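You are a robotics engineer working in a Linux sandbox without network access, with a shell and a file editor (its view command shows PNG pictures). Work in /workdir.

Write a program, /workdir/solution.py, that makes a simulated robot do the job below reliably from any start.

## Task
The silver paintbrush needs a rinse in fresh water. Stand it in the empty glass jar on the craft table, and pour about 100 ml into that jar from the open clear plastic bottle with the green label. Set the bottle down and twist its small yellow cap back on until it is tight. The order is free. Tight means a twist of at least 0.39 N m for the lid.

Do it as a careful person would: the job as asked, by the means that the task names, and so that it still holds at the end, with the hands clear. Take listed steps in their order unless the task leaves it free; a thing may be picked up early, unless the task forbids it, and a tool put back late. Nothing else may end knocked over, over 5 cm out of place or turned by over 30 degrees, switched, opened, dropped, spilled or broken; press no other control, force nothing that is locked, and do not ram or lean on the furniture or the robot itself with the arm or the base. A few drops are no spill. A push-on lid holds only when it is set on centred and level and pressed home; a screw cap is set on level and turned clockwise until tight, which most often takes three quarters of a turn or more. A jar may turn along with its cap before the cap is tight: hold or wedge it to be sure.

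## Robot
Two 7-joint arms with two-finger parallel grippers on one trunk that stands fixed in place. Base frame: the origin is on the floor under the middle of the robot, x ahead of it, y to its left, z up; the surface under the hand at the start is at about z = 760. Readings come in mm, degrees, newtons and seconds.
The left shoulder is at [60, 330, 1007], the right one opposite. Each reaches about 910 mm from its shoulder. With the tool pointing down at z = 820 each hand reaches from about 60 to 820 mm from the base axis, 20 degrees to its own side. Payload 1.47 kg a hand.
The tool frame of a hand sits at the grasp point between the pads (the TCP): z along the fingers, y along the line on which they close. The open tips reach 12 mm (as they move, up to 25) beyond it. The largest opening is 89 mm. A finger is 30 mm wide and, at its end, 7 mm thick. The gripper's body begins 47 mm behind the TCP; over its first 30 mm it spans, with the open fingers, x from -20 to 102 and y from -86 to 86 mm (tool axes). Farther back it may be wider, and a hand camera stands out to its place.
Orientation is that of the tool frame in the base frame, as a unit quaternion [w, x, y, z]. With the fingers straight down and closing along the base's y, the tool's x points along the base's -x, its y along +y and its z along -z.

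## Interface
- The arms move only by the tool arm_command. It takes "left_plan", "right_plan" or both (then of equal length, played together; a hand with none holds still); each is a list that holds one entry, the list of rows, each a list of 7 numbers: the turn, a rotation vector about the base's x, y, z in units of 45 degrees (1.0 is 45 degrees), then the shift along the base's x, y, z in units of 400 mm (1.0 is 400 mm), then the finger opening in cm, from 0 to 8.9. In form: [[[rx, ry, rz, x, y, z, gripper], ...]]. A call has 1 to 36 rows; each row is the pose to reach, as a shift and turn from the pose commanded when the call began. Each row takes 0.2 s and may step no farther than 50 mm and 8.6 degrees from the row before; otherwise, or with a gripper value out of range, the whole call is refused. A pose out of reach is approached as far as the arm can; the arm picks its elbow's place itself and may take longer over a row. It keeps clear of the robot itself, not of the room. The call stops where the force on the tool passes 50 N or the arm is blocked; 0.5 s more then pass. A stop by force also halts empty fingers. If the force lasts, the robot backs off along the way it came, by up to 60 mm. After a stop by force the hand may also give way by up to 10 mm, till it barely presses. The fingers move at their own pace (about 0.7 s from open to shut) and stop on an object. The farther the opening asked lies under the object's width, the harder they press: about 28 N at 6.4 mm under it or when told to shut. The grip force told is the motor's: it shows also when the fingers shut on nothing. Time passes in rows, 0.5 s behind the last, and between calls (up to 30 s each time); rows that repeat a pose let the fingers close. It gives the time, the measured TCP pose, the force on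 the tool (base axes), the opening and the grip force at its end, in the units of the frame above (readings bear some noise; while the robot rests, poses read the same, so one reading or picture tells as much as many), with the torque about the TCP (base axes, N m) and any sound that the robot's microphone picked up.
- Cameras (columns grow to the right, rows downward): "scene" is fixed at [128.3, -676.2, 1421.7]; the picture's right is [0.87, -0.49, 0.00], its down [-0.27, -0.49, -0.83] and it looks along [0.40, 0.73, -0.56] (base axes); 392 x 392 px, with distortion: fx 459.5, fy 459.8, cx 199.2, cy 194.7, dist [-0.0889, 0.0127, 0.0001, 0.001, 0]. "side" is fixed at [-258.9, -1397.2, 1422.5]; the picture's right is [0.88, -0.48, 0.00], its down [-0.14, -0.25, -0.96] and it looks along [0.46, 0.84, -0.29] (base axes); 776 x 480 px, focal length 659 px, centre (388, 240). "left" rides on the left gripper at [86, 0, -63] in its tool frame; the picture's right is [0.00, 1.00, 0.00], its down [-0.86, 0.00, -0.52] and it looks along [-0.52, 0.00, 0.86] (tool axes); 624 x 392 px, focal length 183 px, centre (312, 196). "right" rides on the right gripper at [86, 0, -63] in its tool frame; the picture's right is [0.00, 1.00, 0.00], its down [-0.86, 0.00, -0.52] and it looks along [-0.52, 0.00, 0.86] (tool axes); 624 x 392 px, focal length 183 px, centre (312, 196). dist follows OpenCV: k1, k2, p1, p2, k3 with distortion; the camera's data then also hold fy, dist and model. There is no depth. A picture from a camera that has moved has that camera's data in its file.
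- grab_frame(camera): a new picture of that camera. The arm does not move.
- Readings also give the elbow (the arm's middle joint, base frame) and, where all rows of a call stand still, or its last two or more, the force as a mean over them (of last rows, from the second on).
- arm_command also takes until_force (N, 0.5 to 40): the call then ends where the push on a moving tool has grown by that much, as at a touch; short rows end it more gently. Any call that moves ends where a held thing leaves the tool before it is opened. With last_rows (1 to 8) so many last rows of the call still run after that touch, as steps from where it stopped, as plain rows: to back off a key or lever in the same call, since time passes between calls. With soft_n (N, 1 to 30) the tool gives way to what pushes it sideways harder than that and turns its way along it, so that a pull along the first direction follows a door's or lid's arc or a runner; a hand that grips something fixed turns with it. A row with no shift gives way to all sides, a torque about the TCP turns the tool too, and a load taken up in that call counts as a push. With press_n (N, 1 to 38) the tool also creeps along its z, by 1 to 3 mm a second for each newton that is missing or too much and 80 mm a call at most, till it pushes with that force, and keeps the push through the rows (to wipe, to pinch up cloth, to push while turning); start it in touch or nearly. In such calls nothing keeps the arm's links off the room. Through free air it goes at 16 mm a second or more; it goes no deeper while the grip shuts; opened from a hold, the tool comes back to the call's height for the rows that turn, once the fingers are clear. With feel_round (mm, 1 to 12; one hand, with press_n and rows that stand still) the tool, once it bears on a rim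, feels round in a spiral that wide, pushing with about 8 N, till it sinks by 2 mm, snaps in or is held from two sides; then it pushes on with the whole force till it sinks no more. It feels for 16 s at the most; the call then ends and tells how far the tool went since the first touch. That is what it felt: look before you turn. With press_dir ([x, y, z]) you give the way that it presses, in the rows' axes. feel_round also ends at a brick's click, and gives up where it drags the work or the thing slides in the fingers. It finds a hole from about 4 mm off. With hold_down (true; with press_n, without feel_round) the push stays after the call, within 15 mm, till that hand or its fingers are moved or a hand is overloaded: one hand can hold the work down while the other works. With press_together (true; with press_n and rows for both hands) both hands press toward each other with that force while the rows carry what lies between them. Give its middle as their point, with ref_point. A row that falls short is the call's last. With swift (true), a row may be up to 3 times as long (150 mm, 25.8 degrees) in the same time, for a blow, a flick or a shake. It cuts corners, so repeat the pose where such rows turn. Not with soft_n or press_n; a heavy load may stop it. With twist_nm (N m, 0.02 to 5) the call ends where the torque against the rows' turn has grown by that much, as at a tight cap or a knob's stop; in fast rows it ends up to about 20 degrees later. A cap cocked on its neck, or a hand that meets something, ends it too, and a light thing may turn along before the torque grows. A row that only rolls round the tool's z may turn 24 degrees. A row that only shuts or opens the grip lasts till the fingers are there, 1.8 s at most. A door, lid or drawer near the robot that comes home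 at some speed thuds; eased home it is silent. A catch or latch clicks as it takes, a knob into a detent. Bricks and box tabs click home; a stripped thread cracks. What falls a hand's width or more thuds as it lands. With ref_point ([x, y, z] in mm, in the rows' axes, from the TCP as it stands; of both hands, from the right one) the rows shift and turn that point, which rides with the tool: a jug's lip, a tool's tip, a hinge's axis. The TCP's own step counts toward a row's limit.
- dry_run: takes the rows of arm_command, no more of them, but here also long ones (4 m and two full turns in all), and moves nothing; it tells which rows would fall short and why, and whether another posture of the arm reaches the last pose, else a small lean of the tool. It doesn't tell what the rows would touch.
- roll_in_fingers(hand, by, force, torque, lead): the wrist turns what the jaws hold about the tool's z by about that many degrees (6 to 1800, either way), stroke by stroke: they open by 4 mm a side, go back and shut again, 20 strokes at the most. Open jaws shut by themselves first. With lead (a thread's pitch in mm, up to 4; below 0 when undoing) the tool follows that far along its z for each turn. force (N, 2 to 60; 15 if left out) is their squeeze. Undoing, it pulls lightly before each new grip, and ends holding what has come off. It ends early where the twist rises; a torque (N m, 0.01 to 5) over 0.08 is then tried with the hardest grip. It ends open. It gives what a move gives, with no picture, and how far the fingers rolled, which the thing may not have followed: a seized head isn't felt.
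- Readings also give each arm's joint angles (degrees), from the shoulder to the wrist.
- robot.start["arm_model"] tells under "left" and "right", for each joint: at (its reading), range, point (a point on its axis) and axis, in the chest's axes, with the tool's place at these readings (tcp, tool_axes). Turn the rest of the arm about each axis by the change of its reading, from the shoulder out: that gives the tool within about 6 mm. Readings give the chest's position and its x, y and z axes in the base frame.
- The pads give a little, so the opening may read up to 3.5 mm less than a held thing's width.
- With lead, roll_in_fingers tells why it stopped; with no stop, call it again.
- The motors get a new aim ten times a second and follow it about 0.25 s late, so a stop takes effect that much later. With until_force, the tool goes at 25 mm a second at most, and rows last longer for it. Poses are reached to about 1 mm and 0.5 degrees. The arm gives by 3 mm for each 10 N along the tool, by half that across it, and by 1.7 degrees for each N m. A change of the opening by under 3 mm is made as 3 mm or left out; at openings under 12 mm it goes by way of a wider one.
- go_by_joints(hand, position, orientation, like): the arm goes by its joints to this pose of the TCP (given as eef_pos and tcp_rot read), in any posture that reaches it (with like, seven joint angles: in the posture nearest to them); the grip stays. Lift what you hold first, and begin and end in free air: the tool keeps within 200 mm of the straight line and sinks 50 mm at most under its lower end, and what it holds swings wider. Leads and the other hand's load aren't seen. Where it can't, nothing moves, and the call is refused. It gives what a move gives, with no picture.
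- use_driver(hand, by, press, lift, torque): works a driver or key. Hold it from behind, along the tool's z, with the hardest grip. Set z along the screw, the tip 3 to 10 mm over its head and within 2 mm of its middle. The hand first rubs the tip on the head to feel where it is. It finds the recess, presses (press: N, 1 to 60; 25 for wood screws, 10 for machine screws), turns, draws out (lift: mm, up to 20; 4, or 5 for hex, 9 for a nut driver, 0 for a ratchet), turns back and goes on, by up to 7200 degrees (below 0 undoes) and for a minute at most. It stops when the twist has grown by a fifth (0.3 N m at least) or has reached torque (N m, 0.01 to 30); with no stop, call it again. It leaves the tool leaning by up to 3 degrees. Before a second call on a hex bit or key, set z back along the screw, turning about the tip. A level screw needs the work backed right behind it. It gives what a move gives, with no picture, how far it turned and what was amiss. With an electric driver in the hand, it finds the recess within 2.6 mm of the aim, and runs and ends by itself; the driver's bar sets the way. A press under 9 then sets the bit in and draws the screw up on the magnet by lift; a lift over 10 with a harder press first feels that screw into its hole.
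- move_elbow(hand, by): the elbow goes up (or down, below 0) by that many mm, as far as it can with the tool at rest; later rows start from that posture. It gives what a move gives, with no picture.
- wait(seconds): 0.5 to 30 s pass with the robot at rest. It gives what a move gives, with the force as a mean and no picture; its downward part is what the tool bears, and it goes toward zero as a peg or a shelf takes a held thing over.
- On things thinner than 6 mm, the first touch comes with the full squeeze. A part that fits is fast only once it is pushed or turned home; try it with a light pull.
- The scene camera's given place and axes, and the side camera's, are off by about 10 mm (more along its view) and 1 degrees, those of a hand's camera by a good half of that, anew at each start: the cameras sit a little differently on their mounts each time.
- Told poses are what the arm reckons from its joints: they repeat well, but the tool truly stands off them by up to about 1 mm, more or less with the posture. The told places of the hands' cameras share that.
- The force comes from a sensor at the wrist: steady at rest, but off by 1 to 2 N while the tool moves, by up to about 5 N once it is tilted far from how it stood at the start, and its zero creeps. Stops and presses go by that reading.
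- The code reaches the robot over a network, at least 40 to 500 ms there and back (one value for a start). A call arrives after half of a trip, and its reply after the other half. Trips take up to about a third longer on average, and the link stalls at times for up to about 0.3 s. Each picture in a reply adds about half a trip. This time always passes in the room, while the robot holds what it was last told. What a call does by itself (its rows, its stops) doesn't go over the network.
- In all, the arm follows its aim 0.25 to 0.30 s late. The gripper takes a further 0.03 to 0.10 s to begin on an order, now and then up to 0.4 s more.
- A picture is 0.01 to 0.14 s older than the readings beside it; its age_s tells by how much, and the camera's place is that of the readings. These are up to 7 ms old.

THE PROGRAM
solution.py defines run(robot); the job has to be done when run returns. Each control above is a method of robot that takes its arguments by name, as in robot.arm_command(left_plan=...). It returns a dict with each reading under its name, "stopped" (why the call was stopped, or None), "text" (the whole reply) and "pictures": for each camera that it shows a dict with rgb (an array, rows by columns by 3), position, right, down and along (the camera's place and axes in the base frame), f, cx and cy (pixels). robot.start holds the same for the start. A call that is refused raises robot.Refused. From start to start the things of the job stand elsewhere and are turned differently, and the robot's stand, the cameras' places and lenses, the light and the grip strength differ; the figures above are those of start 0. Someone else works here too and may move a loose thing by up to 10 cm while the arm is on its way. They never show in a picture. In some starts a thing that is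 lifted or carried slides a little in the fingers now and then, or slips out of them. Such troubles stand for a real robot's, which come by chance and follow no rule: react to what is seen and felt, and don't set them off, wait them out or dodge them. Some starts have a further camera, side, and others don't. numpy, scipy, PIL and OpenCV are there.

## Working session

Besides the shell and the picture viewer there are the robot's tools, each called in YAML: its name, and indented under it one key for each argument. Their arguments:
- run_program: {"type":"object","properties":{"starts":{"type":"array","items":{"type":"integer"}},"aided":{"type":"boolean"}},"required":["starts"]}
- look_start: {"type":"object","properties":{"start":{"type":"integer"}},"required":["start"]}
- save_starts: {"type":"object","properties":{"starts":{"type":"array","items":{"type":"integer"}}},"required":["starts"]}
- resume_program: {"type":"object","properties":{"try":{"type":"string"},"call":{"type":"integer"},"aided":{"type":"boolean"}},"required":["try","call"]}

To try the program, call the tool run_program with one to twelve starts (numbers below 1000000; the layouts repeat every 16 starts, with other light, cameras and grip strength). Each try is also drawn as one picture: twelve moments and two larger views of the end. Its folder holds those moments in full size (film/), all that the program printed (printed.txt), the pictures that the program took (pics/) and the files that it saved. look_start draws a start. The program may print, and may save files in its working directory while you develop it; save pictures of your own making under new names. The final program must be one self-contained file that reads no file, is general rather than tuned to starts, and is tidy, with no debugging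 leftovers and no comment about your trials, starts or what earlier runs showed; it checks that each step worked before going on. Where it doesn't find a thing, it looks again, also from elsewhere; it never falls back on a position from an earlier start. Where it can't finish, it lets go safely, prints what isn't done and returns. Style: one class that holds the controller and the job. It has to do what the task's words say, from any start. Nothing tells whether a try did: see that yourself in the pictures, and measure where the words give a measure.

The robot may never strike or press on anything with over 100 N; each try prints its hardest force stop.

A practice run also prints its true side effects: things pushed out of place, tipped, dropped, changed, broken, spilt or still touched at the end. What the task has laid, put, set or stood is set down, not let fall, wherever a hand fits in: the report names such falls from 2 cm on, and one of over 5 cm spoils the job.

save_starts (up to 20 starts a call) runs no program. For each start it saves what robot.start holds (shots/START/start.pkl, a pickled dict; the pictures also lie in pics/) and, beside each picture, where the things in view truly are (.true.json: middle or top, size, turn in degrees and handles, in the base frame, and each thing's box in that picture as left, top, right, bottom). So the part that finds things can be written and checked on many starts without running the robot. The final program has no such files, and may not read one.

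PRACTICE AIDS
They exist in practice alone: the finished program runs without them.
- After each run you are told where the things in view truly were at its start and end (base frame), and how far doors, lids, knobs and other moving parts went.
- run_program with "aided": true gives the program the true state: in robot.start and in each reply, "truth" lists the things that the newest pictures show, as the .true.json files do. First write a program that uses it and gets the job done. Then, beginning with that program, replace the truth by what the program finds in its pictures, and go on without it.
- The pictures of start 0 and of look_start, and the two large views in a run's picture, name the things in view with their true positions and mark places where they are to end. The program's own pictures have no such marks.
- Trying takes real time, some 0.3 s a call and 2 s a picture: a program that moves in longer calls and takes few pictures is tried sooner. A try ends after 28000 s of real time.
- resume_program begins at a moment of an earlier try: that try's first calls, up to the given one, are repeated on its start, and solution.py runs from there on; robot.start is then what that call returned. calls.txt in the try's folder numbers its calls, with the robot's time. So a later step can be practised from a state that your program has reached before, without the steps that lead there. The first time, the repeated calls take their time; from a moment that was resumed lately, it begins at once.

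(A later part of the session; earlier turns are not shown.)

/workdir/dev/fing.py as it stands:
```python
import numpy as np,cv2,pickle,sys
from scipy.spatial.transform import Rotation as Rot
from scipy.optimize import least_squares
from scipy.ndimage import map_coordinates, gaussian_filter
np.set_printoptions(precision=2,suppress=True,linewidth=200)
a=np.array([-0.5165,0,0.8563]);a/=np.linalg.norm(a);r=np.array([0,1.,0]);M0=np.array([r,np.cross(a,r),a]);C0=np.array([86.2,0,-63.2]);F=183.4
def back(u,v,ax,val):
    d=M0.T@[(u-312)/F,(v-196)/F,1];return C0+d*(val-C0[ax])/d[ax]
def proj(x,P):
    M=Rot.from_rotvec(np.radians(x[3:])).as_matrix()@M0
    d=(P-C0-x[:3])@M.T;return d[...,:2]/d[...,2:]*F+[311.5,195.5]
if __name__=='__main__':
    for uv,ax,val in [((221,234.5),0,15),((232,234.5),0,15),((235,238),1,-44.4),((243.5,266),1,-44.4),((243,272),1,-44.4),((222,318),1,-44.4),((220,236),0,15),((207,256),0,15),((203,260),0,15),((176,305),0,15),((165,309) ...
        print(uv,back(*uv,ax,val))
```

```bash
cd /workdir/dev; cat core.py
```

```text
"""Pour 100 ml of water into the jar, cap the bottle and stand the paintbrush in the jar.

Lengths are in mm, angles in degrees unless said otherwise, and a pose is (position, axes).
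"""
from functools import partial
from itertools import product

import cv2
import numpy as np
from scipy.ndimage import gaussian_filter, map_coordinates
from scipy.optimize import least_squares
from scipy.spatial.transform import Rotation

UP = np.array([0.0, 0.0, 1.0])
SIDE = {"left": 1, "right": -1}
OTHER = {"left": "right", "right": "left"}
TABLE = 760.0
OPEN = 89.0
TIP = 25.3

# The things of the job.
DOSE = 100.0
BOTTLE_OUTLINE = ([0, 130, 187, 194, 195, 202, 203, 213], [32, 32, 13, 13, 16, 16, 13, 13])
LIP_HEIGHT, LIP_RADIUS = 213.0, 12.0
CAP_HEIGHT, CAP_RADIUS, SEAT = 13.0, 16.0, 6.5
JAR_HEIGHT = 100.0
BRUSH_LENGTH = 213.0
SOLIDS = {"bottle": [(33, 145), (25, 170), (18, 218)], "jar": [(44, 101)]}

# Balls (x, y, z, radius) that fill a hand, in its tool frame.
HAND = np.array([
    [0, 36, -72, 24], [0, -36, -72, 24], [0, 0, -72, 26], [0, 22, -105, 36], [0, -22, -105, 36],
    [0, 0, -140, 43], [0, 0, -175, 45], [0, 0, -212, 48], [0, 0, -250, 50],
    [-45, 0, -115, 26], [87, 0, -64, 20], [62, 0, -100, 15]], float)
FINGER = np.array([[7, 4, 12, 9], [-7, 4, 12, 9], [0, 8, -12, 15], [0, 20, -32, 15]], float)

# The hand camera's nominal mount, and the outline of one open finger, in the tool frame.
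MOUNT = np.array([86.2, 0.0, -63.2])
MOUNT_AXES = np.array([[0, 1, 0], [-0.8563, 0, -0.5165], [-0.5165, 0, 0.8563]])
FINGER_EDGES = np.array([
    [[-14.74, -44.4, 9], [-14.74, -44.4, -18]], [[10, -44.4, 13.3], [-10, -44.4, 13.3]],
    [[15.58, -49.3, 12.2], [15.58, -46, 12.2]], [[15.58, -51.2, 0], [15.58, -51.2, 10]],
    [[8.24, -57.71, -22], [8.24, -57.71, -7]], [[8.66, -73.3, -42], [8.66, -67.33, -36]]])


def unit(v):
    return v / np.linalg.norm(v, axis=-1, keepdims=True)


def heading(angle):
    a = np.radians(angle)
    return np.stack([np.cos(a), np.sin(a), np.zeros_like(a)], -1)


def turn(axis, angle):
    return Rotation.from_rotvec(unit(axis) * np.radians(angle)).as_matrix()


def axes(along, camera_side):
    """Tool axes with the fingers along one direction and the camera toward another."""
    z = unit(along)
    x = unit(camera_side - z * (camera_side @ z))
    return np.column_stack([x, np.cross(z, x), z])


def sample(image, uv):
    return map_coordinates(image, [uv[..., 1], uv[..., 0]], order=1, mode="nearest")


class BrushRinser:
    def __init__(self, robot):
        self.robot = robot
        self.now = robot.start
        self.aim = {hand: self.pose(hand) for hand in SIDE}
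        self.opening = {hand: self.now[hand + "_gripper_width"] for hand in SIDE}
        self.model = robot.start["arm_model"]
        self.chest = np.array(robot.start["chest position"])
        self.mount_error = {hand: np.zeros(6) for hand in SIDE}
        self.camera_shift = {}
        for hand in SIDE:
            place, tool = self.pose(hand)
            told = robot.start["pictures"][hand]["position"]
            self.camera_shift[hand] = place + tool @ MOUNT - told
        self.at = {}
        self.poured = 0.0

    # ---------------------------------------------------------------- moving

    def call(self, control, **arguments):
        reply = getattr(self.robot, control)(**arguments)
        if "t" in reply:
            self.now = reply
        return reply

    def pose(self, hand):
        tool = Rotation.from_quat(self.now[hand + "_tcp_rot"], scalar_first=True).as_matrix()
        return np.array(self.now[hand + "_eef_pos"], float), tool

    def joints(self, hand):
        return np.radians(self.now[hand + "_joint angles"])

    def width(self, hand):
        return self.now[hand + "_gripper_width"]

    def rows(self, hand, poses, origin):
        return [[*Rotation.from_matrix(tool @ origin[1].T).as_rotvec(degrees=True) / 45,
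                 *(place - origin[0]) / 400, self.opening[hand] / 10] for place, tool in poses]

    def move(self, hand, poses, step=45.0, swing=8.0, **stops):
        """Go through the poses in straight lines; tell whether the move ran to its end."""
        way = [self.aim[hand]]
        for place, tool in poses:
            start, start_tool = way[-1]
            spin = Rotation.from_matrix(tool @ start_tool.T).as_rotvec()
            count = int(max(np.linalg.norm(place - start) / step,
                            np.degrees(np.linalg.norm(spin)) / swing)) + 1
            way += [(start + (place - start) * k / count,
                     Rotation.from_rotvec(spin * k / count).as_matrix() @ start_tool)
                    for k in range(1, count + 1)]
        for first in range(1, len(way), 36):
            part = way[first:first + 36]
            plan = {hand + "_plan": [self.rows(hand, part, self.aim[hand])]}
            if self.call("arm_command", **plan, **stops)["stopped"]:
                self.aim[hand] = self.pose(hand)
                return False
            self.aim[hand] = part[-1]
        return True

    def go(self, hand, poses, **pace):
        """A move through free air, which has to arrive."""
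        if not self.move(hand, poses, **pace):
            raise RuntimeError(f"the {hand} hand was stopped: {self.now['stopped']}")
        if np.linalg.norm(self.pose(hand)[0] - poses[-1][0]) > 6:
            self.aim[hand] = self.pose(hand)
            raise RuntimeError(f"the {hand} hand fell short")

    def shifted(self, hand, shift):
        return self.aim[hand][0] + shift, self.aim[hand][1]

    def grip(self, hand, opening):
        self.opening[hand] = opening
        self.move(hand, [self.aim[hand]])
        return self.width(hand)

    def lift_force(self, hand, seconds=0.5):
        return self.call("wait", seconds=seconds)[hand + "_mean force"][2]

    # ---------------------------------------------------------------- planning

    def chain(self, hand, q):
        """TCP, tool axes, joint points and joint axes for many postures (radians) at once."""
        model = self.model[hand]
        spin = np.tile(np.eye(3), (len(q), 1, 1))
        shift = np.tile(self.chest, (len(q), 1))
        points, hinges = [], []
        for angle, point, axis in zip((q - np.radians(model["at"])).T,
                                      np.array(model["point"]), unit(np.array(model["axis"]))):
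            points.append(spin @ point + shift)
            hinges.append(spin @ axis)
            spin = spin @ Rotation.from_rotvec(angle[:, None] * axis).as_matrix()
            shift = points[-1] - spin @ point
        return (spin @ model["tcp"] + shift, spin @ np.transpose(model["tool_axes"]),
                np.stack(points, 1), np.stack(hinges, 1))

    def solve(self, hand, q, places, tools, rounds, centring=0.0):
        """Postures near q that reach the poses by the least joint motion, and what is missed."""
        low, high = np.radians(self.model[hand]["range"]).T
        for _ in range(rounds):
            tcp, tool, points, hinges = self.chain(hand, q)
            spin = Rotation.from_matrix(tools @ tool.transpose(0, 2, 1)).as_rotvec()
            miss = np.concatenate([(places - tcp) / 300, spin], 1)
            rates = np.concatenate([np.cross(hinges, tcp[:, None] - points) / 300, hinges], 2)
            pull = -centring * ((2 * q - low - high) / (high - low)) ** 5
            rest = miss - np.einsum("nji,nj->ni", rates, pull)
            gram = rates.transpose(0, 2, 1) @ rates + 1e-3 * np.eye(6)
            change = pull + (rates @ np.linalg.solve(gram, rest[..., None]))[..., 0]
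            change /= np.maximum(1, np.abs(change).max(1, keepdims=True) / 0.4)
            q = np.clip(q + change, low, high)
        return q, np.abs(miss).max(1)

    def balls(self, hand, q, opening):
        """Centres and radii of balls that fill fingers, hand, forearm and upper arm."""
        tcp, tool, points, hinges = self.chain(hand, q)
        finger = FINGER + [0, opening / 2, 0, 0]
        parts = np.vstack([finger, finger * [1, -1, 1, 1], HAND])
        near = tcp[:, None] + parts[:, :3] @ tool.transpose(0, 2, 1)
        shoulder, elbow, wrist = points[:, 1], points[:, 3], points[:, 5]
        bend = elbow + (wrist - elbow) * 0.05
        bend = wrist + hinges[:, 4] * np.sum((bend - wrist) * hinges[:, 4], 1, keepdims=True)
        arm = [wrist + (bend - wrist) * k for k in (0, 0.2, 0.4, 0.6, 0.8)]
        arm += [elbow + (shoulder - elbow) * k for k in (0, 0.3, 0.6)]
        radii = np.r_[parts[:, 3], 56, 52, 52, 55, 62, 85, 75, 75]
        return np.concatenate([near, np.stack(arm, 1)], 1), radii

    def surroundings(self, hand, other_posture=None):
        """Balls that fill the other arm, both pedestals and the mast."""
        other = OTHER[hand]
        q = self.joints(other) if other_posture is None else other_posture
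        centres, radii = self.balls(other, q[None], self.opening[other])
        fixed = [[60, 330 * side, z, 75] for side in (1, -1) for z in (800, 900, 1000)]
        fixed += [[-100, 0, z, 50] for z in range(800, 1500, 80)]
        return np.vstack([np.column_stack([centres[0], radii]), fixed])

    def clearance(self, hand, q, opening, robot_balls, things, load=None):
        """Least distance of each posture from table, far furniture, things and robot."""
        centres, radii = self.balls(hand, q, opening)
        out = np.hypot(centres[..., 0], centres[..., 1])
        height = centres[..., 2] - TABLE
        clutter = np.interp(out, [480, 540, 600, 760, 800], [5, 15, 22, 28, 65])
        gaps = [3 * (height - radii - clutter)[:, 2 * len(FINGER):],
                np.where(height + radii > 440, 780, 880) - out - radii]
        if load is not None:
            centres = np.concatenate([load[..., :3], centres], 1)
            radii = np.r_[load[0, :, 3], radii]
        for name in things:
            out = np.linalg.norm(centres[..., :2] - self.at[name][:2], axis=-1)
            for radius, top in SOLIDS[name]:
                over = np.maximum(centres[..., 2] - TABLE - top, 0)
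                gaps.append(np.hypot(np.maximum(out - radius, 0), over) - radii)
        outer = centres[:, :-2]
        squares = (np.sum(outer ** 2, -1)[..., None] + np.sum(robot_balls[:, :3] ** 2, -1)
                   - 2 * outer @ robot_balls[:, :3].T)
        gaps.append((np.sqrt(np.abs(squares)) - robot_balls[:, 3]).min(-1) - radii[:-2])
        return np.min([gap.min(1) for gap in gaps], 0)

    def plan(self, hand, options, opening, things, other_posture=None, on_the_spot=False):
        """Rank the options, each a way through poses, with the posture to begin it in.

        An option may carry a load (balls in the tool frame) from its pose number "loaded" on.
        """
        current = self.joints(hand)
        low, high = np.radians(self.model[hand]["range"]).T
        robot_balls = self.surroundings(hand, other_posture)
        places = np.array([[pose[0] for pose in option["way"]] for option in options])
        tools = np.array([[pose[1] for pose in option["way"]] for option in options])
        loads = np.array([option.get("load", [[0, 0, -100, 1]]) for option in options], float)

        if on_the_spot:
            which = np.arange(len(options))
            q, miss = self.solve(hand, np.tile(current, (len(which), 1)), places[:, 0], tools[:, 0], 6)
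        else:
            _, firsts, entry = np.unique(np.c_[places[:, 0], tools[:, 0].reshape(-1, 9)].round(3),
                                         axis=0, return_index=True, return_inverse=True)
            seeds = np.array([current] + [np.radians([base, 10, 0, 110, roll, 80, spin])
                                          for base in (-40, 40) for roll in (-100, 0, 100)
                                          for spin in (-120, 0, 120)])
            goal = np.repeat(firsts, len(seeds))
            q = np.tile(seeds, (len(firsts), 1))
            q, _ = self.solve(hand, q, places[goal, 0], tools[goal, 0], 20, centring=0.25)
            q, miss = self.solve(hand, q, places[goal, 0], tools[goal, 0], 4)
            grouped = q.reshape(len(firsts), len(seeds), 7)
            alike = np.abs(grouped[:, :, None] - grouped[:, None]).max(-1) < 0.35
            alike &= (miss < 0.01).reshape(len(firsts), 1, len(seeds))
            miss[np.tril(alike, -1).any(-1).ravel()] = 1
            everything = [name for name in SOLIDS if name in self.at]
            start_gap = self.clearance(hand, current[None], self.opening[hand], robot_balls, everything)
            for share in np.linspace(0.1, 1, 10):
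                gap = self.clearance(hand, current + share * (q - current), self.opening[hand],
                                     robot_balls, everything)
                miss[gap < min(20, start_gap[0] - 2)] = 1
            pick = (entry.reshape(-1, 1) * len(seeds) + np.arange(len(seeds))).ravel()
            which = np.repeat(np.arange(len(options)), len(seeds))
            q, miss = q[pick], miss[pick]

        q, which = q[miss < 0.01], which[miss < 0.01]
        begin = q.copy()
        worst = np.tile([1e3, 1e3, 0.0], (len(q), 1))
        for leg in range(1, places.shape[1]):
            shift = places[:, leg] - places[:, leg - 1]
            spin = Rotation.from_matrix(tools[:, leg] @ tools[:, leg - 1].transpose(0, 2, 1)).as_rotvec()
            size = np.maximum(np.linalg.norm(shift, axis=1) / 40, np.linalg.norm(spin, axis=1) / 0.17)
            count = int(size[which].max(initial=0)) + 1
            for k in range(1, count + 1):
                if not len(q):
                    return []
                place = (places[:, leg - 1] + shift * k / count)[which]
                tool = (Rotation.from_rotvec(spin * k / count).as_matrix() @ tools[:, leg - 1])[which]
                before = q
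                q, miss = self.solve(hand, q, place, tool, 3)
                load = None
                if leg > options[0].get("loaded", np.inf):
                    load = loads[which]
                    load[..., :3] = place[:, None] + load[..., :3] @ tool.transpose(0, 2, 1)
                gap = self.clearance(hand, q, opening, robot_balls, things, load)
                slack = np.degrees(np.minimum(q - low, high - q))
                slack[:, 3] = np.minimum(slack[:, 3], np.degrees(q[:, 3]) - 32)
                rate = np.abs(q - before).max(1) / np.maximum(size[which] / count, 0.1)
                worst = np.c_[np.minimum(worst[:, 0], gap), np.minimum(worst[:, 1], slack.min(1)),
                              np.maximum(worst[:, 2], rate)]
                fine = (miss < 0.01) & (gap > 1) & (slack.min(1) > 2)
                q, which, begin, worst = q[fine], which[fine], begin[fine], worst[fine]
        cost = (6 * np.maximum(0, 1 - worst[:, 0] / 30) ** 2 + 4 * np.maximum(0, 1 - worst[:, 1] / 25) ** 2
                + 3 * worst[:, 2] + 0.12 * np.abs(begin - current).sum(1))
        ranked = [dict(options[i], hand=hand, begin=start, end=end, worst=low_marks,
                       cost=c + options[i].get("cost", 0))
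                  for i, start, end, c, low_marks in zip(which, begin, q, cost, worst)]
        return sorted(ranked, key=lambda plan: plan["cost"])

    def enter(self, plans):
        """Take up the first pose of the best plan that the robot agrees to; return that plan."""
        for plan in sorted(plans, key=lambda plan: plan["cost"])[:8]:
            hand, way = plan["hand"], plan["way"]
            quaternion = Rotation.from_matrix(way[0][1]).as_quat(scalar_first=True)
            try:
                self.call("go_by_joints", hand=hand, position=way[0][0].tolist(),
                          orientation=quaternion.tolist(), like=np.degrees(plan["begin"]).tolist())
            except self.robot.Refused:
                continue
            self.aim[hand] = way[0]
            if self.now["stopped"]:
                self.aim[hand] = self.pose(hand)
                raise RuntimeError(f"the {hand} hand was stopped: {self.now['stopped']}")
            trial = {hand + "_plan": [self.rows(hand, way[1:], way[0])]}
            if "fall short" not in self.call("dry_run", **trial)["text"]:
                return plan
        raise RuntimeError("no clear way was found")

    def park_pose(self, hand):
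        side = SIDE[hand]
        return np.array([310.0, 420.0 * side, 1150.0]), axes(-UP - 0.45 * heading(90 * side), heading(180))

    def park(self, hand):
        pose = self.park_pose(hand)
        if np.linalg.norm(self.aim[hand][0] - pose[0]) > 5:
            self.enter(self.plan(hand, [{"way": [pose, pose]}], self.opening[hand], []))

    # ---------------------------------------------------------------- ways

    def bottle_way(self, angle):
        """High above, in front of and round the bottle, with the fingers nearly level."""
        ahead = heading(angle)
        tool = axes(ahead - 0.12 * UP, UP)
        hold = self.at["bottle"] + 82 * UP + 5 * ahead
        return [(hold - 85 * ahead + 250 * UP, tool), (hold - 85 * ahead + 45 * UP, tool), (hold, tool)]

    def pour_pose(self, angle, tilt):
        """The pose that tips the bottle forward with its lip low over the jar's middle."""
        ahead = heading(angle)
        back = np.interp(tilt, [0, 45, 85], [60, 2, 6])
        heights = np.arange(LIP_HEIGHT + 1)
        along, across = heights - LIP_HEIGHT, np.interp(heights, *BOTTLE_OUTLINE) - LIP_RADIUS
        sin, cos = np.sin(np.radians(tilt)), np.cos(np.radians(tilt))
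        spare = np.interp(tilt, [0, 40, 70], [40, 30, 14])
        floor = np.interp(along * sin + across * cos - back, [-100, -52], [55, JAR_HEIGHT + spare])
        lip = self.at["jar"] - back * ahead + np.max(floor - along * cos + across * sin) * UP
        tip = turn(np.cross(UP, ahead), tilt)
        reach = (LIP_HEIGHT - 82) * UP + (LIP_RADIUS - 5) * ahead
        return lip - tip @ reach, tip @ axes(ahead - 0.12 * UP, UP)

    def pour_plans(self):
        options = []
        pours = {angle: [self.pour_pose(angle, tilt) for tilt in (0, 25, 50, 75, 100)]
                 for angle in range(0, 360, 15)}
        for angle in range(0, 360, 15):
            way = self.bottle_way(angle)
            hold, tool = way[-1]
            load = [[*tool.T @ (self.at["bottle"] + height * UP - hold), radius]
                    for height, radius in ((30, 33), (75, 33), (120, 33), (160, 22))]
            for swing in range(-150, 151, 15):
                options.append({
                    "way": way + [(hold + 140 * UP, tool)] + pours[(angle + swing) % 360],
                    "approach": partial(self.bottle_way, angle), "load": load, "loaded": 2,
                    "angle": angle + swing, "cost": abs(swing) / 150})
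        return [plan for hand in SIDE for plan in self.plan(hand, options, OPEN, ["jar"])]

    def hold_plans(self, hands):
        options = [{"way": self.bottle_way(angle), "approach": partial(self.bottle_way, angle)}
                   for angle in range(0, 360, 15)]
        return [plan for hand in hands for plan in self.plan(hand, options, OPEN, ["jar"])]

    @staticmethod
    def leaning(angle, lean):
        """Tool axes that point down, with the hand leaning toward the side of its camera."""
        side = heading(angle)
        return axes(-UP - np.tan(np.radians(lean)) * side, side)

    def cap_grip(self, underside, angle, lean):
        tool = self.leaning(angle, lean)
        rise = 1.5 + 7.5 * abs(np.sin(np.radians(2 * lean)))
        return underside + rise * UP - TIP * tool[:, 2], tool

    @staticmethod
    def from_above(hold, tool, height):
        top = np.r_[(hold - 100 * tool[:, 2])[:2], TABLE + height]
        return [(top, tool), (hold - 45 * tool[:, 2], tool), (hold, tool)]

    def cap_way(self, angle, lean):
        return self.from_above(*self.cap_grip(self.at["cap"], angle, lean), 290)

    def over_neck(self, angle, lean, rise):
        return self.cap_grip(self.at["bottle"] + (LIP_HEIGHT + rise) * UP, angle, lean)

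    def cap_plans(self, goal):
        """Ways to pick the cap up and to carry it to the goal, the place of its underside."""
        options = []
        for angle, lean, swing in product(range(0, 360, 15), (0, 12, 24, -15, -30), (0, 45, -45)):
            way = self.cap_way(angle, lean)
            hold, tool = way[-1]
            over = self.cap_grip(goal, angle + swing, lean)
            clear = np.r_[(hold - 25 * tool[:, 2])[:2], over[0][2]]
            options.append({
                "way": way + [(clear, tool), over], "approach": partial(self.cap_way, angle, lean),
                "angle": angle + swing, "lean": lean, "cost": abs(lean) / 6 + abs(swing) / 200})
        return [plan for hand in SIDE for plan in self.plan(hand, options, 50, list(SOLIDS))]

    def twist_way(self, angle):
        return self.from_above(*self.over_neck(angle, 0, -SEAT), 340)

    def twist_plans(self, hand):
        options = [{"way": self.twist_way(angle), "approach": partial(self.twist_way, angle)}
                   for angle in range(0, 360, 15)]
        return self.plan(hand, options, 50, ["jar"])

    def quarter_turn(self, angle, upright):
        """Poses that take the cap by a corner of the pads, tip it by 90 degrees and put it back."""
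        pinch = np.array([0, 0, TIP - 4] if upright else [-11, 0, TIP - 3])
        heights = (CAP_RADIUS, 12) if upright else (CAP_HEIGHT / 2, CAP_RADIUS + 3)
        poses = []
        for lean, height in ((-56, heights[0]), (-50, 32), (-11, 32), (28, 32), (34, heights[1])):
            tool = self.leaning(angle, lean)
            poses.append((self.at["cap"] + height * UP - tool @ pinch, tool))
        return poses

    def flip_way(self, angle, upright):
        return self.from_above(*self.quarter_turn(angle, upright)[0], 270)

    def flip_plans(self, angles, upright):
        options = []
        for angle in angles:
            way = self.flip_way(angle, upright) + self.quarter_turn(angle, upright)[1:]
            options.append({"way": way + self.from_above(*way[-1], 270)[1::-1], "angle": angle,
                            "approach": partial(self.flip_way, angle, upright)})
        return [plan for hand in SIDE for plan in self.plan(hand, options, 50, list(SOLIDS))]

    def brush_way(self, lean, roll, side, rise, pull):
        """Down to a pinch of the brush's handle, clear of the lamp above it."""
        end, along = self.at["brush"]
        level = unit(along * [1, 1, 0])
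        tool = turn(level, roll) @ axes(-UP + np.tan(np.radians(lean)) * level, -side * level)
        spot = end + 55 * along
        sink = 15 * abs(tool[2, 0]) + 22 * abs(tool[2, 1])
        tips = max(spot[2] - 9, TABLE + 1.5 + sink)
        hold = spot + tool[:, 2] * ((tips - spot[2]) / tool[2, 2] - TIP)
        top = np.r_[(hold + pull)[:2], TABLE + 310]
        return [(place, tool) for place in (top, hold + rise * UP, hold + 70 * UP, hold)]

    def brush_in(self, pose):
        """The tip and the direction of the lying brush in the frame of a pose."""
        end, along = self.at["brush"]
        return pose[1].T @ (end + BRUSH_LENGTH * along - pose[0]), pose[1].T @ along

    def stand_way(self, tip, along, angle):
        """Into the jar and away, with a brush whose tip and direction are given in the tool frame."""
        out = heading(angle)
        poses = []
        for lean, across, height in ((20, -10, 245), (20, -10, 120), (26, -26, 35), (33, -29, 8)):
            down = -np.sin(np.radians(lean)) * out - np.cos(np.radians(lean)) * UP
            tool = axes(down, out) @ axes(along, np.array([0.0, 0.0, 1.0])).T
            poses.append((self.at["jar"] + across * out + height * UP - tool @ tip, tool))
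        place, tool = poses[-1]
        return poses + [(place - 45 * tool[:, 2], tool), (place - 60 * tool[:, 2] + 190 * UP, tool)]

    def brush_plans(self, hand):
        inward = unit((np.array([60, 330 * SIDE[hand], 0]) - self.at["brush"][0]) * [1, 1, 0])
        options = []
        for lean, roll, side, (rise, pull) in product(
                (0, 15, 30, -15), (0, 12, -12), (1, -1), ((240, 60), (200, 120), (130, 190))):
            approach = partial(self.brush_way, lean, roll, side, rise, pull * inward)
            way = approach()
            tip, along = self.brush_in(way[-1])
            load = [[*tip - along * k, 6] for k in range(0, 220, 35)]
            options += [{"way": way + way[1::-1] + self.stand_way(tip, along, angle), "approach": approach,
                         "load": load, "loaded": 3, "angle": angle, "cost": abs(lean) / 30 + abs(roll) / 8}
                        for angle in range(0, 360, 20)]
        return self.plan(hand, options, 30, ["bottle"])
```

```bash
cd /workdir/dev; cat job.py; cat wrap_aided.py; cat wrap_flow.py
```

```text
    # ---------------------------------------------------------------- the job

    def plans_for(self, make_plans):
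        """Plan; if nothing is clear, get the empty hands out of the way and plan again."""
        plans = make_plans()
        if not plans:
            self.park_empty_hands()
            plans = make_plans()
        return plans

    def take(self, name, make_plans, opening, widths):
        """Try once to grip a thing, looking again on the way; return the plan, or None."""
        plan = self.enter(self.plans_for(make_plans))
        hand = plan["hand"]
        if self.look_again(hand, name) > 8:
            return None
        self.grip(hand, opening)
        way = [self.aim[hand]] + plan["approach"]()[1:-1]
        self.go(hand, way[1:], step=35)
        if self.look_again(hand, name) < 8:
            hold = plan["approach"]()[-1]
            self.move(hand, [hold], step=5, until_force=6)
            if np.linalg.norm(self.aim[hand][0] - hold[0]) < 5 and widths[0] < self.grip(hand, 0) < widths[1]:
                return dict(plan, back=way[::-1])
            self.grip(hand, opening)
        self.go(hand, way[::-1], step=25)
        return None

    def let_go_of_bottle(self, hand):
        self.grip(hand, OPEN)
        back = -85 * unit(self.aim[hand][1][:, 2] * [1, 1, 0])
        self.go(hand, [self.shifted(hand, back + 45 * UP)], step=20)
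        self.go(hand, [self.shifted(hand, 205 * UP)])

    def set_bottle_down(self, hand, hold):
        self.move(hand, [(hold[0] - 10 * UP, hold[1])], step=4, until_force=4)
        self.let_go_of_bottle(hand)
        self.look_again(hand, "bottle")

    def dose(self, hand, pose_at):
        tilt = 56.0
        self.go(hand, [pose_at(tilt)], step=15, swing=3)
        print("WEIGH0", self.weigh(hand))
        rate = 0.0
        last = None
        for _ in range(80):
            tilt += 2 if self.poured < 3 else 1
            self.go(hand, [pose_at(tilt)])
            samples = [(self.now["t"], self.now[hand + "_wrist_force"][2])]
            while True:
                self.lift_force(hand)
                samples.append((self.now["t"], self.now[hand + "_wrist_force"][2]))
                (t0, f0), (t1, f1) = samples[-2:]
                rate = 102 * (f1 - f0) / (t1 - t0)
                if len(samples) == 2 and last:
                    self.poured += (t0 - last[0]) * (last[1] + rate) / 2
                self.poured += 102 * (f1 - f0)
                print("DOSE", tilt, round(t1, 2), f0, f1, self.now[hand + "_mean force"][2], round(rate, 1), round(self.poured, 1))
                if rate < 3 or self.poured + rate > DOSE:
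                    break
            if self.poured < 4:
                self.poured = rate = 0.0
            last = (t1, rate)
            if self.poured + rate > DOSE or tilt >= 100:
                break
        self.go(hand, [pose_at(tilt - 10), pose_at(56)], step=15, swing=4)
        print("WEIGH1", self.weigh(hand))

    def weigh(self, hand):
        pose = self.aim[hand]
        forces = []
        for k in range(16):
            self.go(hand, [self.shifted(hand, 3 * UP), pose, pose, pose, pose, pose])
            forces.append(self.now[hand + "_mean force"][2])
        return np.mean(forces), np.std(forces), forces

    def pour(self):
        for _ in range(10):
            plan = self.take("bottle", self.pour_plans, OPEN, (55, 65))
            if not plan:
                continue
            hand, hold = plan["hand"], self.aim[plan["hand"]]
            pose_at = partial(self.pour_pose, plan["angle"])
            raised = self.shifted(hand, 140 * UP)
            self.move(hand, [raised], step=20)
            if self.bottle_sits_well(hand) and self.look_again(OTHER[hand], "jar") < 15:
                way = [pose_at(tilt) for tilt in (0, 12, 25, 37, 45)]
                self.go(hand, way, step=25, swing=5)
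                if self.bottle_sits_well(hand) and self.look_again(hand, "jar") < 15:
                    self.dose(hand, pose_at)
                self.go(hand, way[::-1] + [raised], step=25, swing=5)
            self.set_bottle_down(hand, hold)
            if self.poured:
                return
        raise RuntimeError("the bottle could not be brought to the jar")

    def cap_is_held(self, hand):
        """Tell whether the cap is still in the fingers; if it isn't, find where it fell."""
        if self.width(hand) > 27:
            return True
        self.grip(hand, OPEN)
        self.go(hand, [self.shifted(hand, max(0, TABLE + 290 - self.aim[hand][0][2]) * UP)])
        self.call("wait", seconds=3)
        self.search("cap")
        return False

    def carry_cap(self, goal):
        """Pick the cap up and hold it with its underside at the goal; return the plan, or None."""
        plan = self.take("cap", partial(self.cap_plans, goal), 50, (28, 35))
        if plan:
            self.look(plan["hand"], "cap gripped")
            self.move(plan["hand"], plan["way"][3:], step=45)
        return plan if plan and self.cap_is_held(plan["hand"]) else None

    def make_room_for_cap(self):
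        """Move the cap to where a hand has room to tip it over."""
        here, costs = self.at["cap"], []
        spots = [np.array([x, y, TABLE]) for x in (300, 360, 420) for y in range(-240, 301, 60)]
        for spot in spots:
            self.at["cap"] = spot
            plans = self.flip_plans(range(0, 360, 15), False)
            costs.append(min([plan["cost"] for plan in plans], default=99) + np.linalg.norm(spot - here) / 100)
        self.at["cap"] = here
        spot = spots[np.argmin(costs)]
        in_the_way = any(np.linalg.norm(np.cross(self.at[name] - here, unit(spot - here))) < 110
                         and 0 < (self.at[name] - here) @ (spot - here) for name in SOLIDS)
        plan = self.carry_cap(spot + (240 if in_the_way else 30) * UP)
        if plan:
            hand = plan["hand"]
            way = self.from_above(*self.cap_grip(spot - 12 * UP, plan["angle"], plan["lean"]), 290)
            self.move(hand, way[1:2])
            self.move(hand, way[2:], step=3, until_force=3)
            self.grip(hand, 50)
            self.go(hand, way[1::-1], step=30)
            self.at["cap"] = spot
            self.look_again(hand, "cap")

    def tip_cap(self):
        """Give the cap a quarter turn toward lying with its closed side up."""
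        upright = self.cap_lie == "on edge"
        angles = [self.cap_axis] if upright else range(0, 360, 15)
        if upright and not self.flip_plans(angles, upright):
            angles = [self.cap_axis + 180]
        if not upright and min([plan["cost"] for plan in self.flip_plans(angles, upright)], default=99) > 4:
            self.park_empty_hands()
            if min([plan["cost"] for plan in self.flip_plans(angles, upright)], default=99) > 4:
                return self.make_room_for_cap()
        plan = self.take("cap", partial(self.flip_plans, angles, upright), 50, (28, 35))
        if not plan:
            return
        hand, angle = plan["hand"], plan["angle"]
        for upright in (upright, True)[upright:]:
            poses = self.quarter_turn(angle, upright)
            self.move(hand, poses[1:-1], step=15, swing=6)
            self.move(hand, poses[-1:], step=2, swing=2, until_force=3)
            held = self.width(hand) > 27
            self.grip(hand, 50)
            self.look(hand, "tipped")
            if upright or not held:
                break
            self.go(hand, [self.shifted(hand, 35 * UP)], step=10)
            near, hold = self.flip_way(angle, True)[1:]
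            self.go(hand, [(near[0] + 10 * UP, near[1])], step=15, swing=6)
            self.look(hand, "on edge")
            self.move(hand, [near, hold], step=4, until_force=4)
            if not 28 < self.grip(hand, 0) < 35:
                self.grip(hand, 50)
                break
        self.go(hand, self.from_above(*self.aim[hand], 270)[1::-1], step=25)
        self.search("cap")

    def seat_cap(self, plan):
        """Lower the held cap onto the neck and let go of it."""
        hand, angle, lean = plan["hand"], plan["angle"], plan["lean"]
        self.look_again(hand, "bottle")
        self.move(hand, [self.over_neck(angle, lean, 8)], step=10)
        if not self.cap_is_held(hand):
            return False
        self.look(hand, "over neck")
        self.move(hand, [self.over_neck(angle, lean, -20)], step=1.5, until_force=3)
        print("SEAT", self.pose(hand)[0] - self.over_neck(angle, lean, 0)[0])
        self.grip(hand, 50)
        self.look(hand, "seated")
        way = self.from_above(*self.aim[hand], 340)
        self.go(hand, way[1:2], step=20)
        self.look(hand, "seated above")
        self.go(hand, way[:1])
        return True

    def put_cap_on(self):
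        for _ in range(16):
            if self.cap_lie != "top up":
                self.tip_cap()
                continue
            plan = self.carry_cap(self.at["bottle"] + (LIP_HEIGHT + 25) * UP)
            if plan and self.seat_cap(plan):
                return
        raise RuntimeError("the cap could not be set on the bottle")

    def tighten(self):
        for _ in range(5):
            hands = [hand for hand in SIDE if self.twist_plans(OTHER[hand])]
            plan = self.take("bottle", partial(self.hold_plans, hands), OPEN, (55, 65))
            if plan:
                break
        holder = plan["hand"]
        hand = OTHER[holder]
        plan = self.enter(self.twist_plans(hand))
        self.look_again(hand, "bottle")
        self.grip(hand, 50)
        self.go(hand, plan["approach"]()[1:2], step=25)
        self.look_again(hand, "bottle")
        self.move(hand, plan["approach"]()[2:], step=5, until_force=4)
        self.look(hand, "round cap")
        reply = self.call("roll_in_fingers", hand=hand, by=720, force=20, torque=0.5, lead=3)
        self.aim[hand] = self.pose(hand)
        self.opening[hand] = self.width(hand)
        self.grip(hand, 50)
        self.look(hand, "tight")
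        self.go(hand, [self.shifted(hand, 100 * UP)], step=25)
        self.look(hand, "tight above")
        self.grip(hand, OPEN)
        self.park(hand)
        self.let_go_of_bottle(holder)

    def stand_brush(self):
        for _ in range(8):
            plan = self.take("brush", lambda: self.brush_plans("right") + self.brush_plans("left"), 30, (3, 14))
            if not plan:
                continue
            hand = plan["hand"]
            stand_way = partial(self.stand_way, *self.brush_in(self.aim[hand]), plan["angle"])
            self.look(hand, "brush gripped")
            self.move(hand, plan["back"], step=30)
            self.look(hand, "brush lifted")
            if self.width(hand) > 3:
                self.go(hand, stand_way()[:1], step=40)
                self.look_again(hand, "jar")
                self.go(hand, stand_way()[1:2], step=25)
                self.look(hand, "brush over jar")
                self.move(hand, stand_way()[2:4], step=4, swing=2, until_force=3)
                self.look(hand, "brush in jar")
                self.grip(hand, 30)
                self.go(hand, stand_way()[4:], step=15)
                self.look(hand, "brush stands")
                return
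        raise RuntimeError("the brush could not be stood in the jar")

    def park_empty_hands(self):
        for hand in SIDE:
            if self.opening[hand] > 0:
                self.park(hand)
                self.grip(hand, OPEN)

    def run(self):
        self.survey()
        for step in (self.pour, self.put_cap_on, self.tighten, self.stand_brush):
            step()
            self.park_empty_hands()


import pickle, traceback, time
_f=open('out.txt','w');_p=print
def print(*a):
    _p(*a,file=_f);_f.flush()
    if str(a[0]).startswith(('Traceback','!')):_p(*a)
np.set_printoptions(precision=1,suppress=True,linewidth=200)
NAMES={'rinsing jar':'jar','water bottle':'bottle','lid':'cap','round paintbrush':'brush'}
class Dev(BrushRinser):
    def __init__(s,robot):
        super().__init__(robot);s.log=[];s.T={};s.note(robot.start,'start');s.n=0
        for c in SIDE: s.keep(c,robot.start['pictures'][c],'start',robot.start)
    def keep(s,c,pic,tag,r):
        s.log.append(dict(cam=c,tag=tag,now={k:v for k,v in s.now.items() if k not in('pictures','text','arm_model','truth')},pic=dict(pic),truth=dict(s.T),seen=r.get('truth')))
    def note(s,r,tag):
        for o in r.get('truth') or []:
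            if o['name'] in NAMES:
                k=NAMES[o['name']];p=s.T.get(k)
                if p is None or np.abs(np.subtract(p['centre'],o['centre'])).max()>1.5 or abs(p.get('tilt',0)-o.get('tilt',0))>1.5:
                    print('      T',k,o['centre'],'yaw',o.get('yaw'),'tilt',o.get('tilt'))
                s.T[k]=o
    def call(s,control,**a):
        try:r=super().call(control,**a)
        except s.robot.Refused as e:
            print('REFUSED',control,e);raise
        s.n+=1
        hs=[h for h in SIDE if h+'_plan' in a or a.get('hand')==h]
        if control=='dry_run':print(s.n,control,r['text'][:150])
        elif hs:
            h=hs[0];print(s.n,control[:3],h[0],r['t'],r[h+'_eef_pos'],'F',r[h+'_wrist_force'],'w',r[h+'_gripper_width'],(r['stopped'] or '')[:90],
                [x for x in r['text'].split('\n') if not x.startswith(('left','right','t:','chest','stopped in','truth'))] or '', (np.array(r[h+'_joint angles']),np.array(a['like'])) if control=='go_by_joints' else '')
        s.note(r,control);return r
    def look(s,hand,tag):
        r=s.call('grab_frame',camera=hand);s.keep(hand,r['pictures'][hand],tag,r);print('   LOOK',len(s.log)-1,hand,tag)
    def truth(s,k):
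        o=s.T[k]
        if k!='brush':return np.r_[o['centre'][:2],760.]
        t=np.arcsin(np.clip((o['foot_top_z'][1]-o['foot_top_z'][0]-5)/213,0,1)) if o['centre'][2]>770 else 0;d=heading(o['yaw'])*np.cos(t)+UP*np.sin(t)
        return (np.array(o['centre'])-106.5*d,d)
    def survey(s):
        for k in NAMES.values():s.at[k]=s.truth(k)
        s.lie()
        for h in SIDE:s.park(h)
        for h in SIDE:s.look(h,'park')
    def look_again(s,hand,k):
        s.look(hand,'again '+k)
        old=s.at[k];s.at[k]=s.truth(k)
        d=np.linalg.norm(np.subtract(old,s.at[k]))
        if k=='cap' and s.lie():d=99
        if d>3:print('MOVED',k,d)
        return d
    def lie(s):
        old=getattr(s,'cap_lie',None);t=s.T['cap']['tilt'];s.cap_lie='top up' if t<40 else 'top down' if t>140 else 'on edge';s.cap_axis=0
        return old!=s.cap_lie
    def search(s,k):
        for h in SIDE:s.look(h,'search '+k)
        s.at[k]=s.truth(k);s.lie()
    def bottle_sits_well(s,h):
        s.look(h,'bottle in hand');s.look(OTHER[h],'bottle in other hand');p,R=s.pose(h);d=R.T@(np.array(s.T['bottle']['centre'])-p);print('INHAND',d)
        return d[0]>24-15
def run(robot):
    j=Dev(robot)
    try:j.run()
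    except Exception:print(traceback.format_exc())
    pickle.dump(j.log,open('log.pkl','wb'))

class Flow(Dev):
    def call(s,control,**a):
        r=super().call(control,**a)
        if 't' in r:s.rd.append((control,s.phase,{k:v for k,v in r.items() if k not in('pictures','text','truth')},s.T['bottle']))
        return r
    def dose(s,hand,pose_at):
        def rest(n,sec=0.5):
            return [s.lift_force(hand,sec) for _ in range(n)]
        s.hand=hand
        s.go(hand,[pose_at(56)],step=15,swing=3)
        s.phase=('weigh0',56);print('W0',s.weigh(hand))
        s.phase=('still',56);print('STILL',rest(12),rest(6,2.0))
        tilt=56;flow=0;tot=0
        while tilt<100:
            tilt+=2;s.phase=('step',tilt)
            s.go(hand,[pose_at(tilt)]*4)
            f=[s.now[hand+'_mean force'][2]]+rest(3)
            if f[-1]-f[0]>0.06 or flow:
                f+=rest(11);flow+=1;tot+=f[-1]-f[0]
            print('STEP',tilt,f)
            if tot>0.75:break
        s.phase=('back',tilt);s.go(hand,[pose_at(tilt-10),pose_at(56)],step=15,swing=4)
        s.phase=('weigh1',56);print('W1',s.weigh(hand));s.phase=None
        s.poured=100
    def run(s):
        s.survey();s.pour();s.park_empty_hands()
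        opts=[]
        for a in range(0,360,15):
            d=heading(a);t=axes(d-0.1*UP+0*d,-UP);t=axes(d-0.25*UP,UP);p=s.at['jar']-d*110+62*UP
            opts.append({'way':[(p+250*UP,t),(p,t)]})
        pl=s.enter([p for h in SIDE for p in s.plan(h,opts,89,['jar','bottle'])]);s.go(pl['hand'],pl['way'][1:]);s.look(pl['hand'],'level')
def run(robot):
    j=Flow(robot);j.rd=[];j.phase=None;j.hand=None
    try:j.run()
    except Exception:print(traceback.format_exc())
    pickle.dump(j.log,open('log.pkl','wb'));pickle.dump((j.hand,j.rd),open('rd.pkl','wb'))
```

```bash
cd /workdir/dev; cat show.py; cat mont.py; cat rect.py; cat maps.py; cat fing2.py; ls ../runs; ls ../runs/011_start0
```

```text
import sys,pickle,numpy as np,cv2
# show.py run cols scale idx...
L=pickle.load(open(sys.argv[1]+'/log.pkl','rb'));cols=int(sys.argv[2]);sc=float(sys.argv[3])
idx=[int(i) for i in sys.argv[4:]] or range(len(L))
ims=[]
for i in idx:
    im=cv2.resize(np.ascontiguousarray(L[i]['pic']['rgb'][...,::-1]),None,fx=sc,fy=sc,interpolation=cv2.INTER_CUBIC if sc>1 else cv2.INTER_AREA)
    cv2.putText(im,f"{i} {L[i]['cam']} {L[i]['tag']}",(4,14),0,0.5,(0,0,255),1);ims.append(im)
while len(ims)%cols:ims.append(ims[0]*0)
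cv2.imwrite('/workdir/dev/m.png',np.vstack([np.hstack(ims[i:i+cols]) for i in range(0,len(ims),cols)]))
import sys,cv2,numpy as np
def mont(files,out,cols=2,scale=1.0):
    ims=[cv2.imread(f) if isinstance(f,str) else f for f in files]
    ims=[cv2.resize(i,None,fx=scale,fy=scale,interpolation=cv2.INTER_CUBIC if scale>1 else cv2.INTER_AREA) for i in ims]
    H=max(i.shape[0] for i in ims);W=max(i.shape[1] for i in ims)
    rows=(len(ims)+cols-1)//cols
    o=np.zeros((rows*H,cols*W,3),np.uint8)
    for k,i in enumerate(ims):
        o[k//cols*H:k//cols*H+i.shape[0],k%cols*W:k%cols*W+i.shape[1]]=i
    cv2.imwrite(out,o)
if __name__=='__main__':
    mont(sys.argv[3:],'/workdir/dev/m.png',int(sys.argv[1]),float(sys.argv[2]))
import numpy as np,cv2,pickle
def proj(c,P):
    d=np.asarray(P,float)-c['position'];z=d@c['along']
    return np.stack([c['cx']+c['f']*(d@c['right'])/z,c['cy']+c['f']*(d@c['down'])/z],-1)
def plane(c,o,u,v,ur,vr,s):
    U,V=np.meshgrid(np.arange(ur[0],ur[1],1/s),np.arange(vr[0],vr[1],1/s))
    m=proj(c,np.asarray(o)+U[...,None]*np.asarray(u)+V[...,None]*np.asarray(v)).astype(np.float32)-0.5
    return cv2.remap(np.ascontiguousarray(c['rgb'][...,::-1]),m[...,0],m[...,1],cv2.INTER_CUBIC)
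def sideview(c,base,half=50,top=230,s=4):
    d=np.asarray(base)-c['position'];d[2]=0;d/=np.linalg.norm(d)
    im=plane(c,base,np.cross(d,[0,0,1]),[0,0,-1],(-half,half),(-top,20),s)
    for z in range(0,top,10):
        y=int((top-z)*s);cv2.line(im,(0,y),(15,y),(0,0,255),1);cv2.putText(im,str(z),(16,y+4),0,0.35,(0,0,255))
    for x in range(-half,half,10):cv2.line(im,(int((x+half)*s),0),(int((x+half)*s),12),(0,0,255),1)
    return im
import numpy as np,cv2,pickle
from mont import mont
def maps(rgb):
    L=np.log(rgb.astype(np.float32)+8);Y=L.mean(2);c=L-Y[...,None]
    grey=(np.abs(c).max(2)<0.15)&(Y>4.2)&(Y<5.45)
    c=c-np.median(c[grey],0)
    r,g,b=c.transpose(2,0,1)
    yellow=np.clip((g-b-0.15)/0.7,0,1)*np.clip((r-g+0.02)/0.08,0,1)*np.clip((0.6-(r-g))/0.15,0,1)
    green=g-r
    return Y,yellow,green
if __name__=='__main__':
    o=[]
    for i,h in ((3,'right'),(9,'right'),(8,'left'),(20,'right')):
        rgb=pickle.load(open(f'../shots/{i}/start.pkl','rb'))['pictures'][h]['rgb'][:260,100:600]
        Y,y,g=maps(rgb)
        o+=[np.ascontiguousarray(rgb[...,::-1])]+[cv2.cvtColor(np.clip(m*255,0,255).astype(np.uint8),8) for m in (y,g*2.5+0.3)]
    mont(o,'m.png',3,1.25)
from fing import *
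from scipy.sparse import lil_matrix
# half model (y<0 finger), ordered so that the dark side lies to the right of the way in the picture
def segs(m):
    xa,zb,zc,yd,ye,xe,xk,yk1,yk2,xl,yl1,yl2,xd=m
    return np.array([[[xa,-44.4,9],[xa,-44.4,-18]],[[10,-44.4,zb],[-10,-44.4,zb]],[[xd,-49.3,zc],[xd,-46,zc]],[[xd,yd,0],[xd,yd,10]],[[xe,ye,-22],[xe,ye,-7]],[[xk,yk1,-31.5],[xk,yk2,-27.5]],[[xl,yl1,-42],[xl,yl2,-36]]])
m0=np.array([-14.5,13.5,13,-51,-52,15,15,-58,-55.3,15,-67,-60.8,15.])
def samples(S,n=8):
    t=np.linspace(0,1,n)[None,:,None]
    P=(S[:,:1]*(1-t)+S[:,1:]*t).reshape(-1,3);T=np.repeat(S[:,1]-S[:,0],n,0)
    return np.r_[P,P*[1,-1,1]],np.r_[T,-T*[1,-1,1]]
def normals(x,P,T):
    u=proj(x,P);t=proj(x,P+T*0.01)-u;t/=np.linalg.norm(t,axis=-1,keepdims=True);return u,np.stack([t[:,1],-t[:,0]],-1)
def samp(g,u):return map_coordinates(g,[u[...,1],u[...,0]],order=1,mode='nearest')
def coarse(g,P,T):
    u,n=normals(np.zeros(6),P,T);G=np.arange(-21,22,1.5)
    X=np.stack(np.meshgrid(G[3:-3],G[3:-3],G),-1).reshape(-1,3)@M0
    d=(P[None]-C0-X[:,None])@M0.T;u=d[...,:2]/d[...,2:]*F+[311.5,195.5]
    L=np.log(gaussian_filter(g,1)+10)
    s=np.clip(samp(L,u+3*n)-samp(L,u-3*n),-0.6,0.6).mean(1)
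    return np.r_[X[s.argmax()],0,0,0],s.max()
def measure(g,x,P,T,R=4):
    u,n=normals(x,P,T);s=np.arange(-R-1,R+1.01,0.25)
    pr=samp(gaussian_filter(g,0.7),u[:,None]+s[None,:,None]*n[:,None]);d=pr[:,8:]-pr[:,:-8]
    k=d.argmax(1);w=np.clip(d-0.6*d.max(1,keepdims=True),0,None)*(abs(np.arange(d.shape[1])-k[:,None])<7)
    off=(w*s[4:-4]).sum(1)/(w.sum(1)+1e-9)
    ok=(d.max(1)>8)&(u[:,1]<388)
    return u+off[:,None]*n,n,ok
if __name__=='__main__':
    G=[];names=[]
    for i in range(36):
        s=pickle.load(open(f'../shots/{i}/start.pkl','rb'))
        for h in ('left','right'):G.append(s['pictures'][h]['rgb'].astype(float).mean(2));names.append((i,h))
    m=m0.copy();P,T=samples(segs(m));X=np.array([coarse(g,P,T)[0] for g in G]);N=len(G)
    ms=np.array([1,2,0.3,2,2,2,3,3,3,3,3,3,0.5]);mp=m0.copy();mp[0]=-15;mp[2]=12.6
    for it in range(5):
        P,T=samples(segs(m));E=[measure(g,x,P,T,5 if it<2 else 2.5) for g,x in zip(G,X)]
        def res(v):
            m=v[:13];P,T=samples(segs(m));X=v[13:].reshape(N,6);o=[]
            for x,(u,n,ok) in zip(X,E):
                e=((proj(x,P)-u)*n).sum(1)*ok/0.5;o+=[np.sign(e)*np.sqrt(np.log1p(e*e)),x/[5,5,7,.4,.4,.4]]
            return np.concatenate(o+[(m-mp)/ms])
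        K=len(P)+6;sp=lil_matrix((N*K+13,13+6*N),dtype=int);sp[:,:13]=1
        for i in range(N):sp[i*K:i*K+K,13+6*i:19+6*i]=1
        r=least_squares(res,np.r_[m,X.ravel()],jac_sparsity=sp,max_nfev=25,x_scale='jac');m=r.x[:13];X=r.x[13:].reshape(N,6)
        print(it,r.cost,m,X.mean(0),X.std(0))
    e=r.fun[:N*K].reshape(N,K)[:,:-6];print(np.sqrt((e**2).mean(1)));print(np.sqrt((e**2).reshape(N,2,7,8).mean((0,1,3))));print(e.reshape(N,2,7,8).mean(0))
    print(np.c_[X[:,:3]@M0.T,X[:,3:]][:12]);print((X[:,:3]@M0.T).std(0))
    pickle.dump((m,dict(zip(names,X))),open('fing.pkl','wb'))
002_start0
003_start0
004_start0
005_start0
007_start0
008_start0
008_start1
008_start2
008_start3
008_start4
008_start5
008_start6
008_start7
009_start0
009_start1
009_start10
009_start11
009_start12
009_start13
009_start14
009_start15
009_start16
009_start17
009_start8
009_start9
010_start17
010_start2
010_start3
011_start0
011_start1
011_start12
011_start17
011_start5
011_start7
calls.txt
film
film.png
log.pkl
out.txt
pics
printed.txt
rd.pkl
solution.py
```

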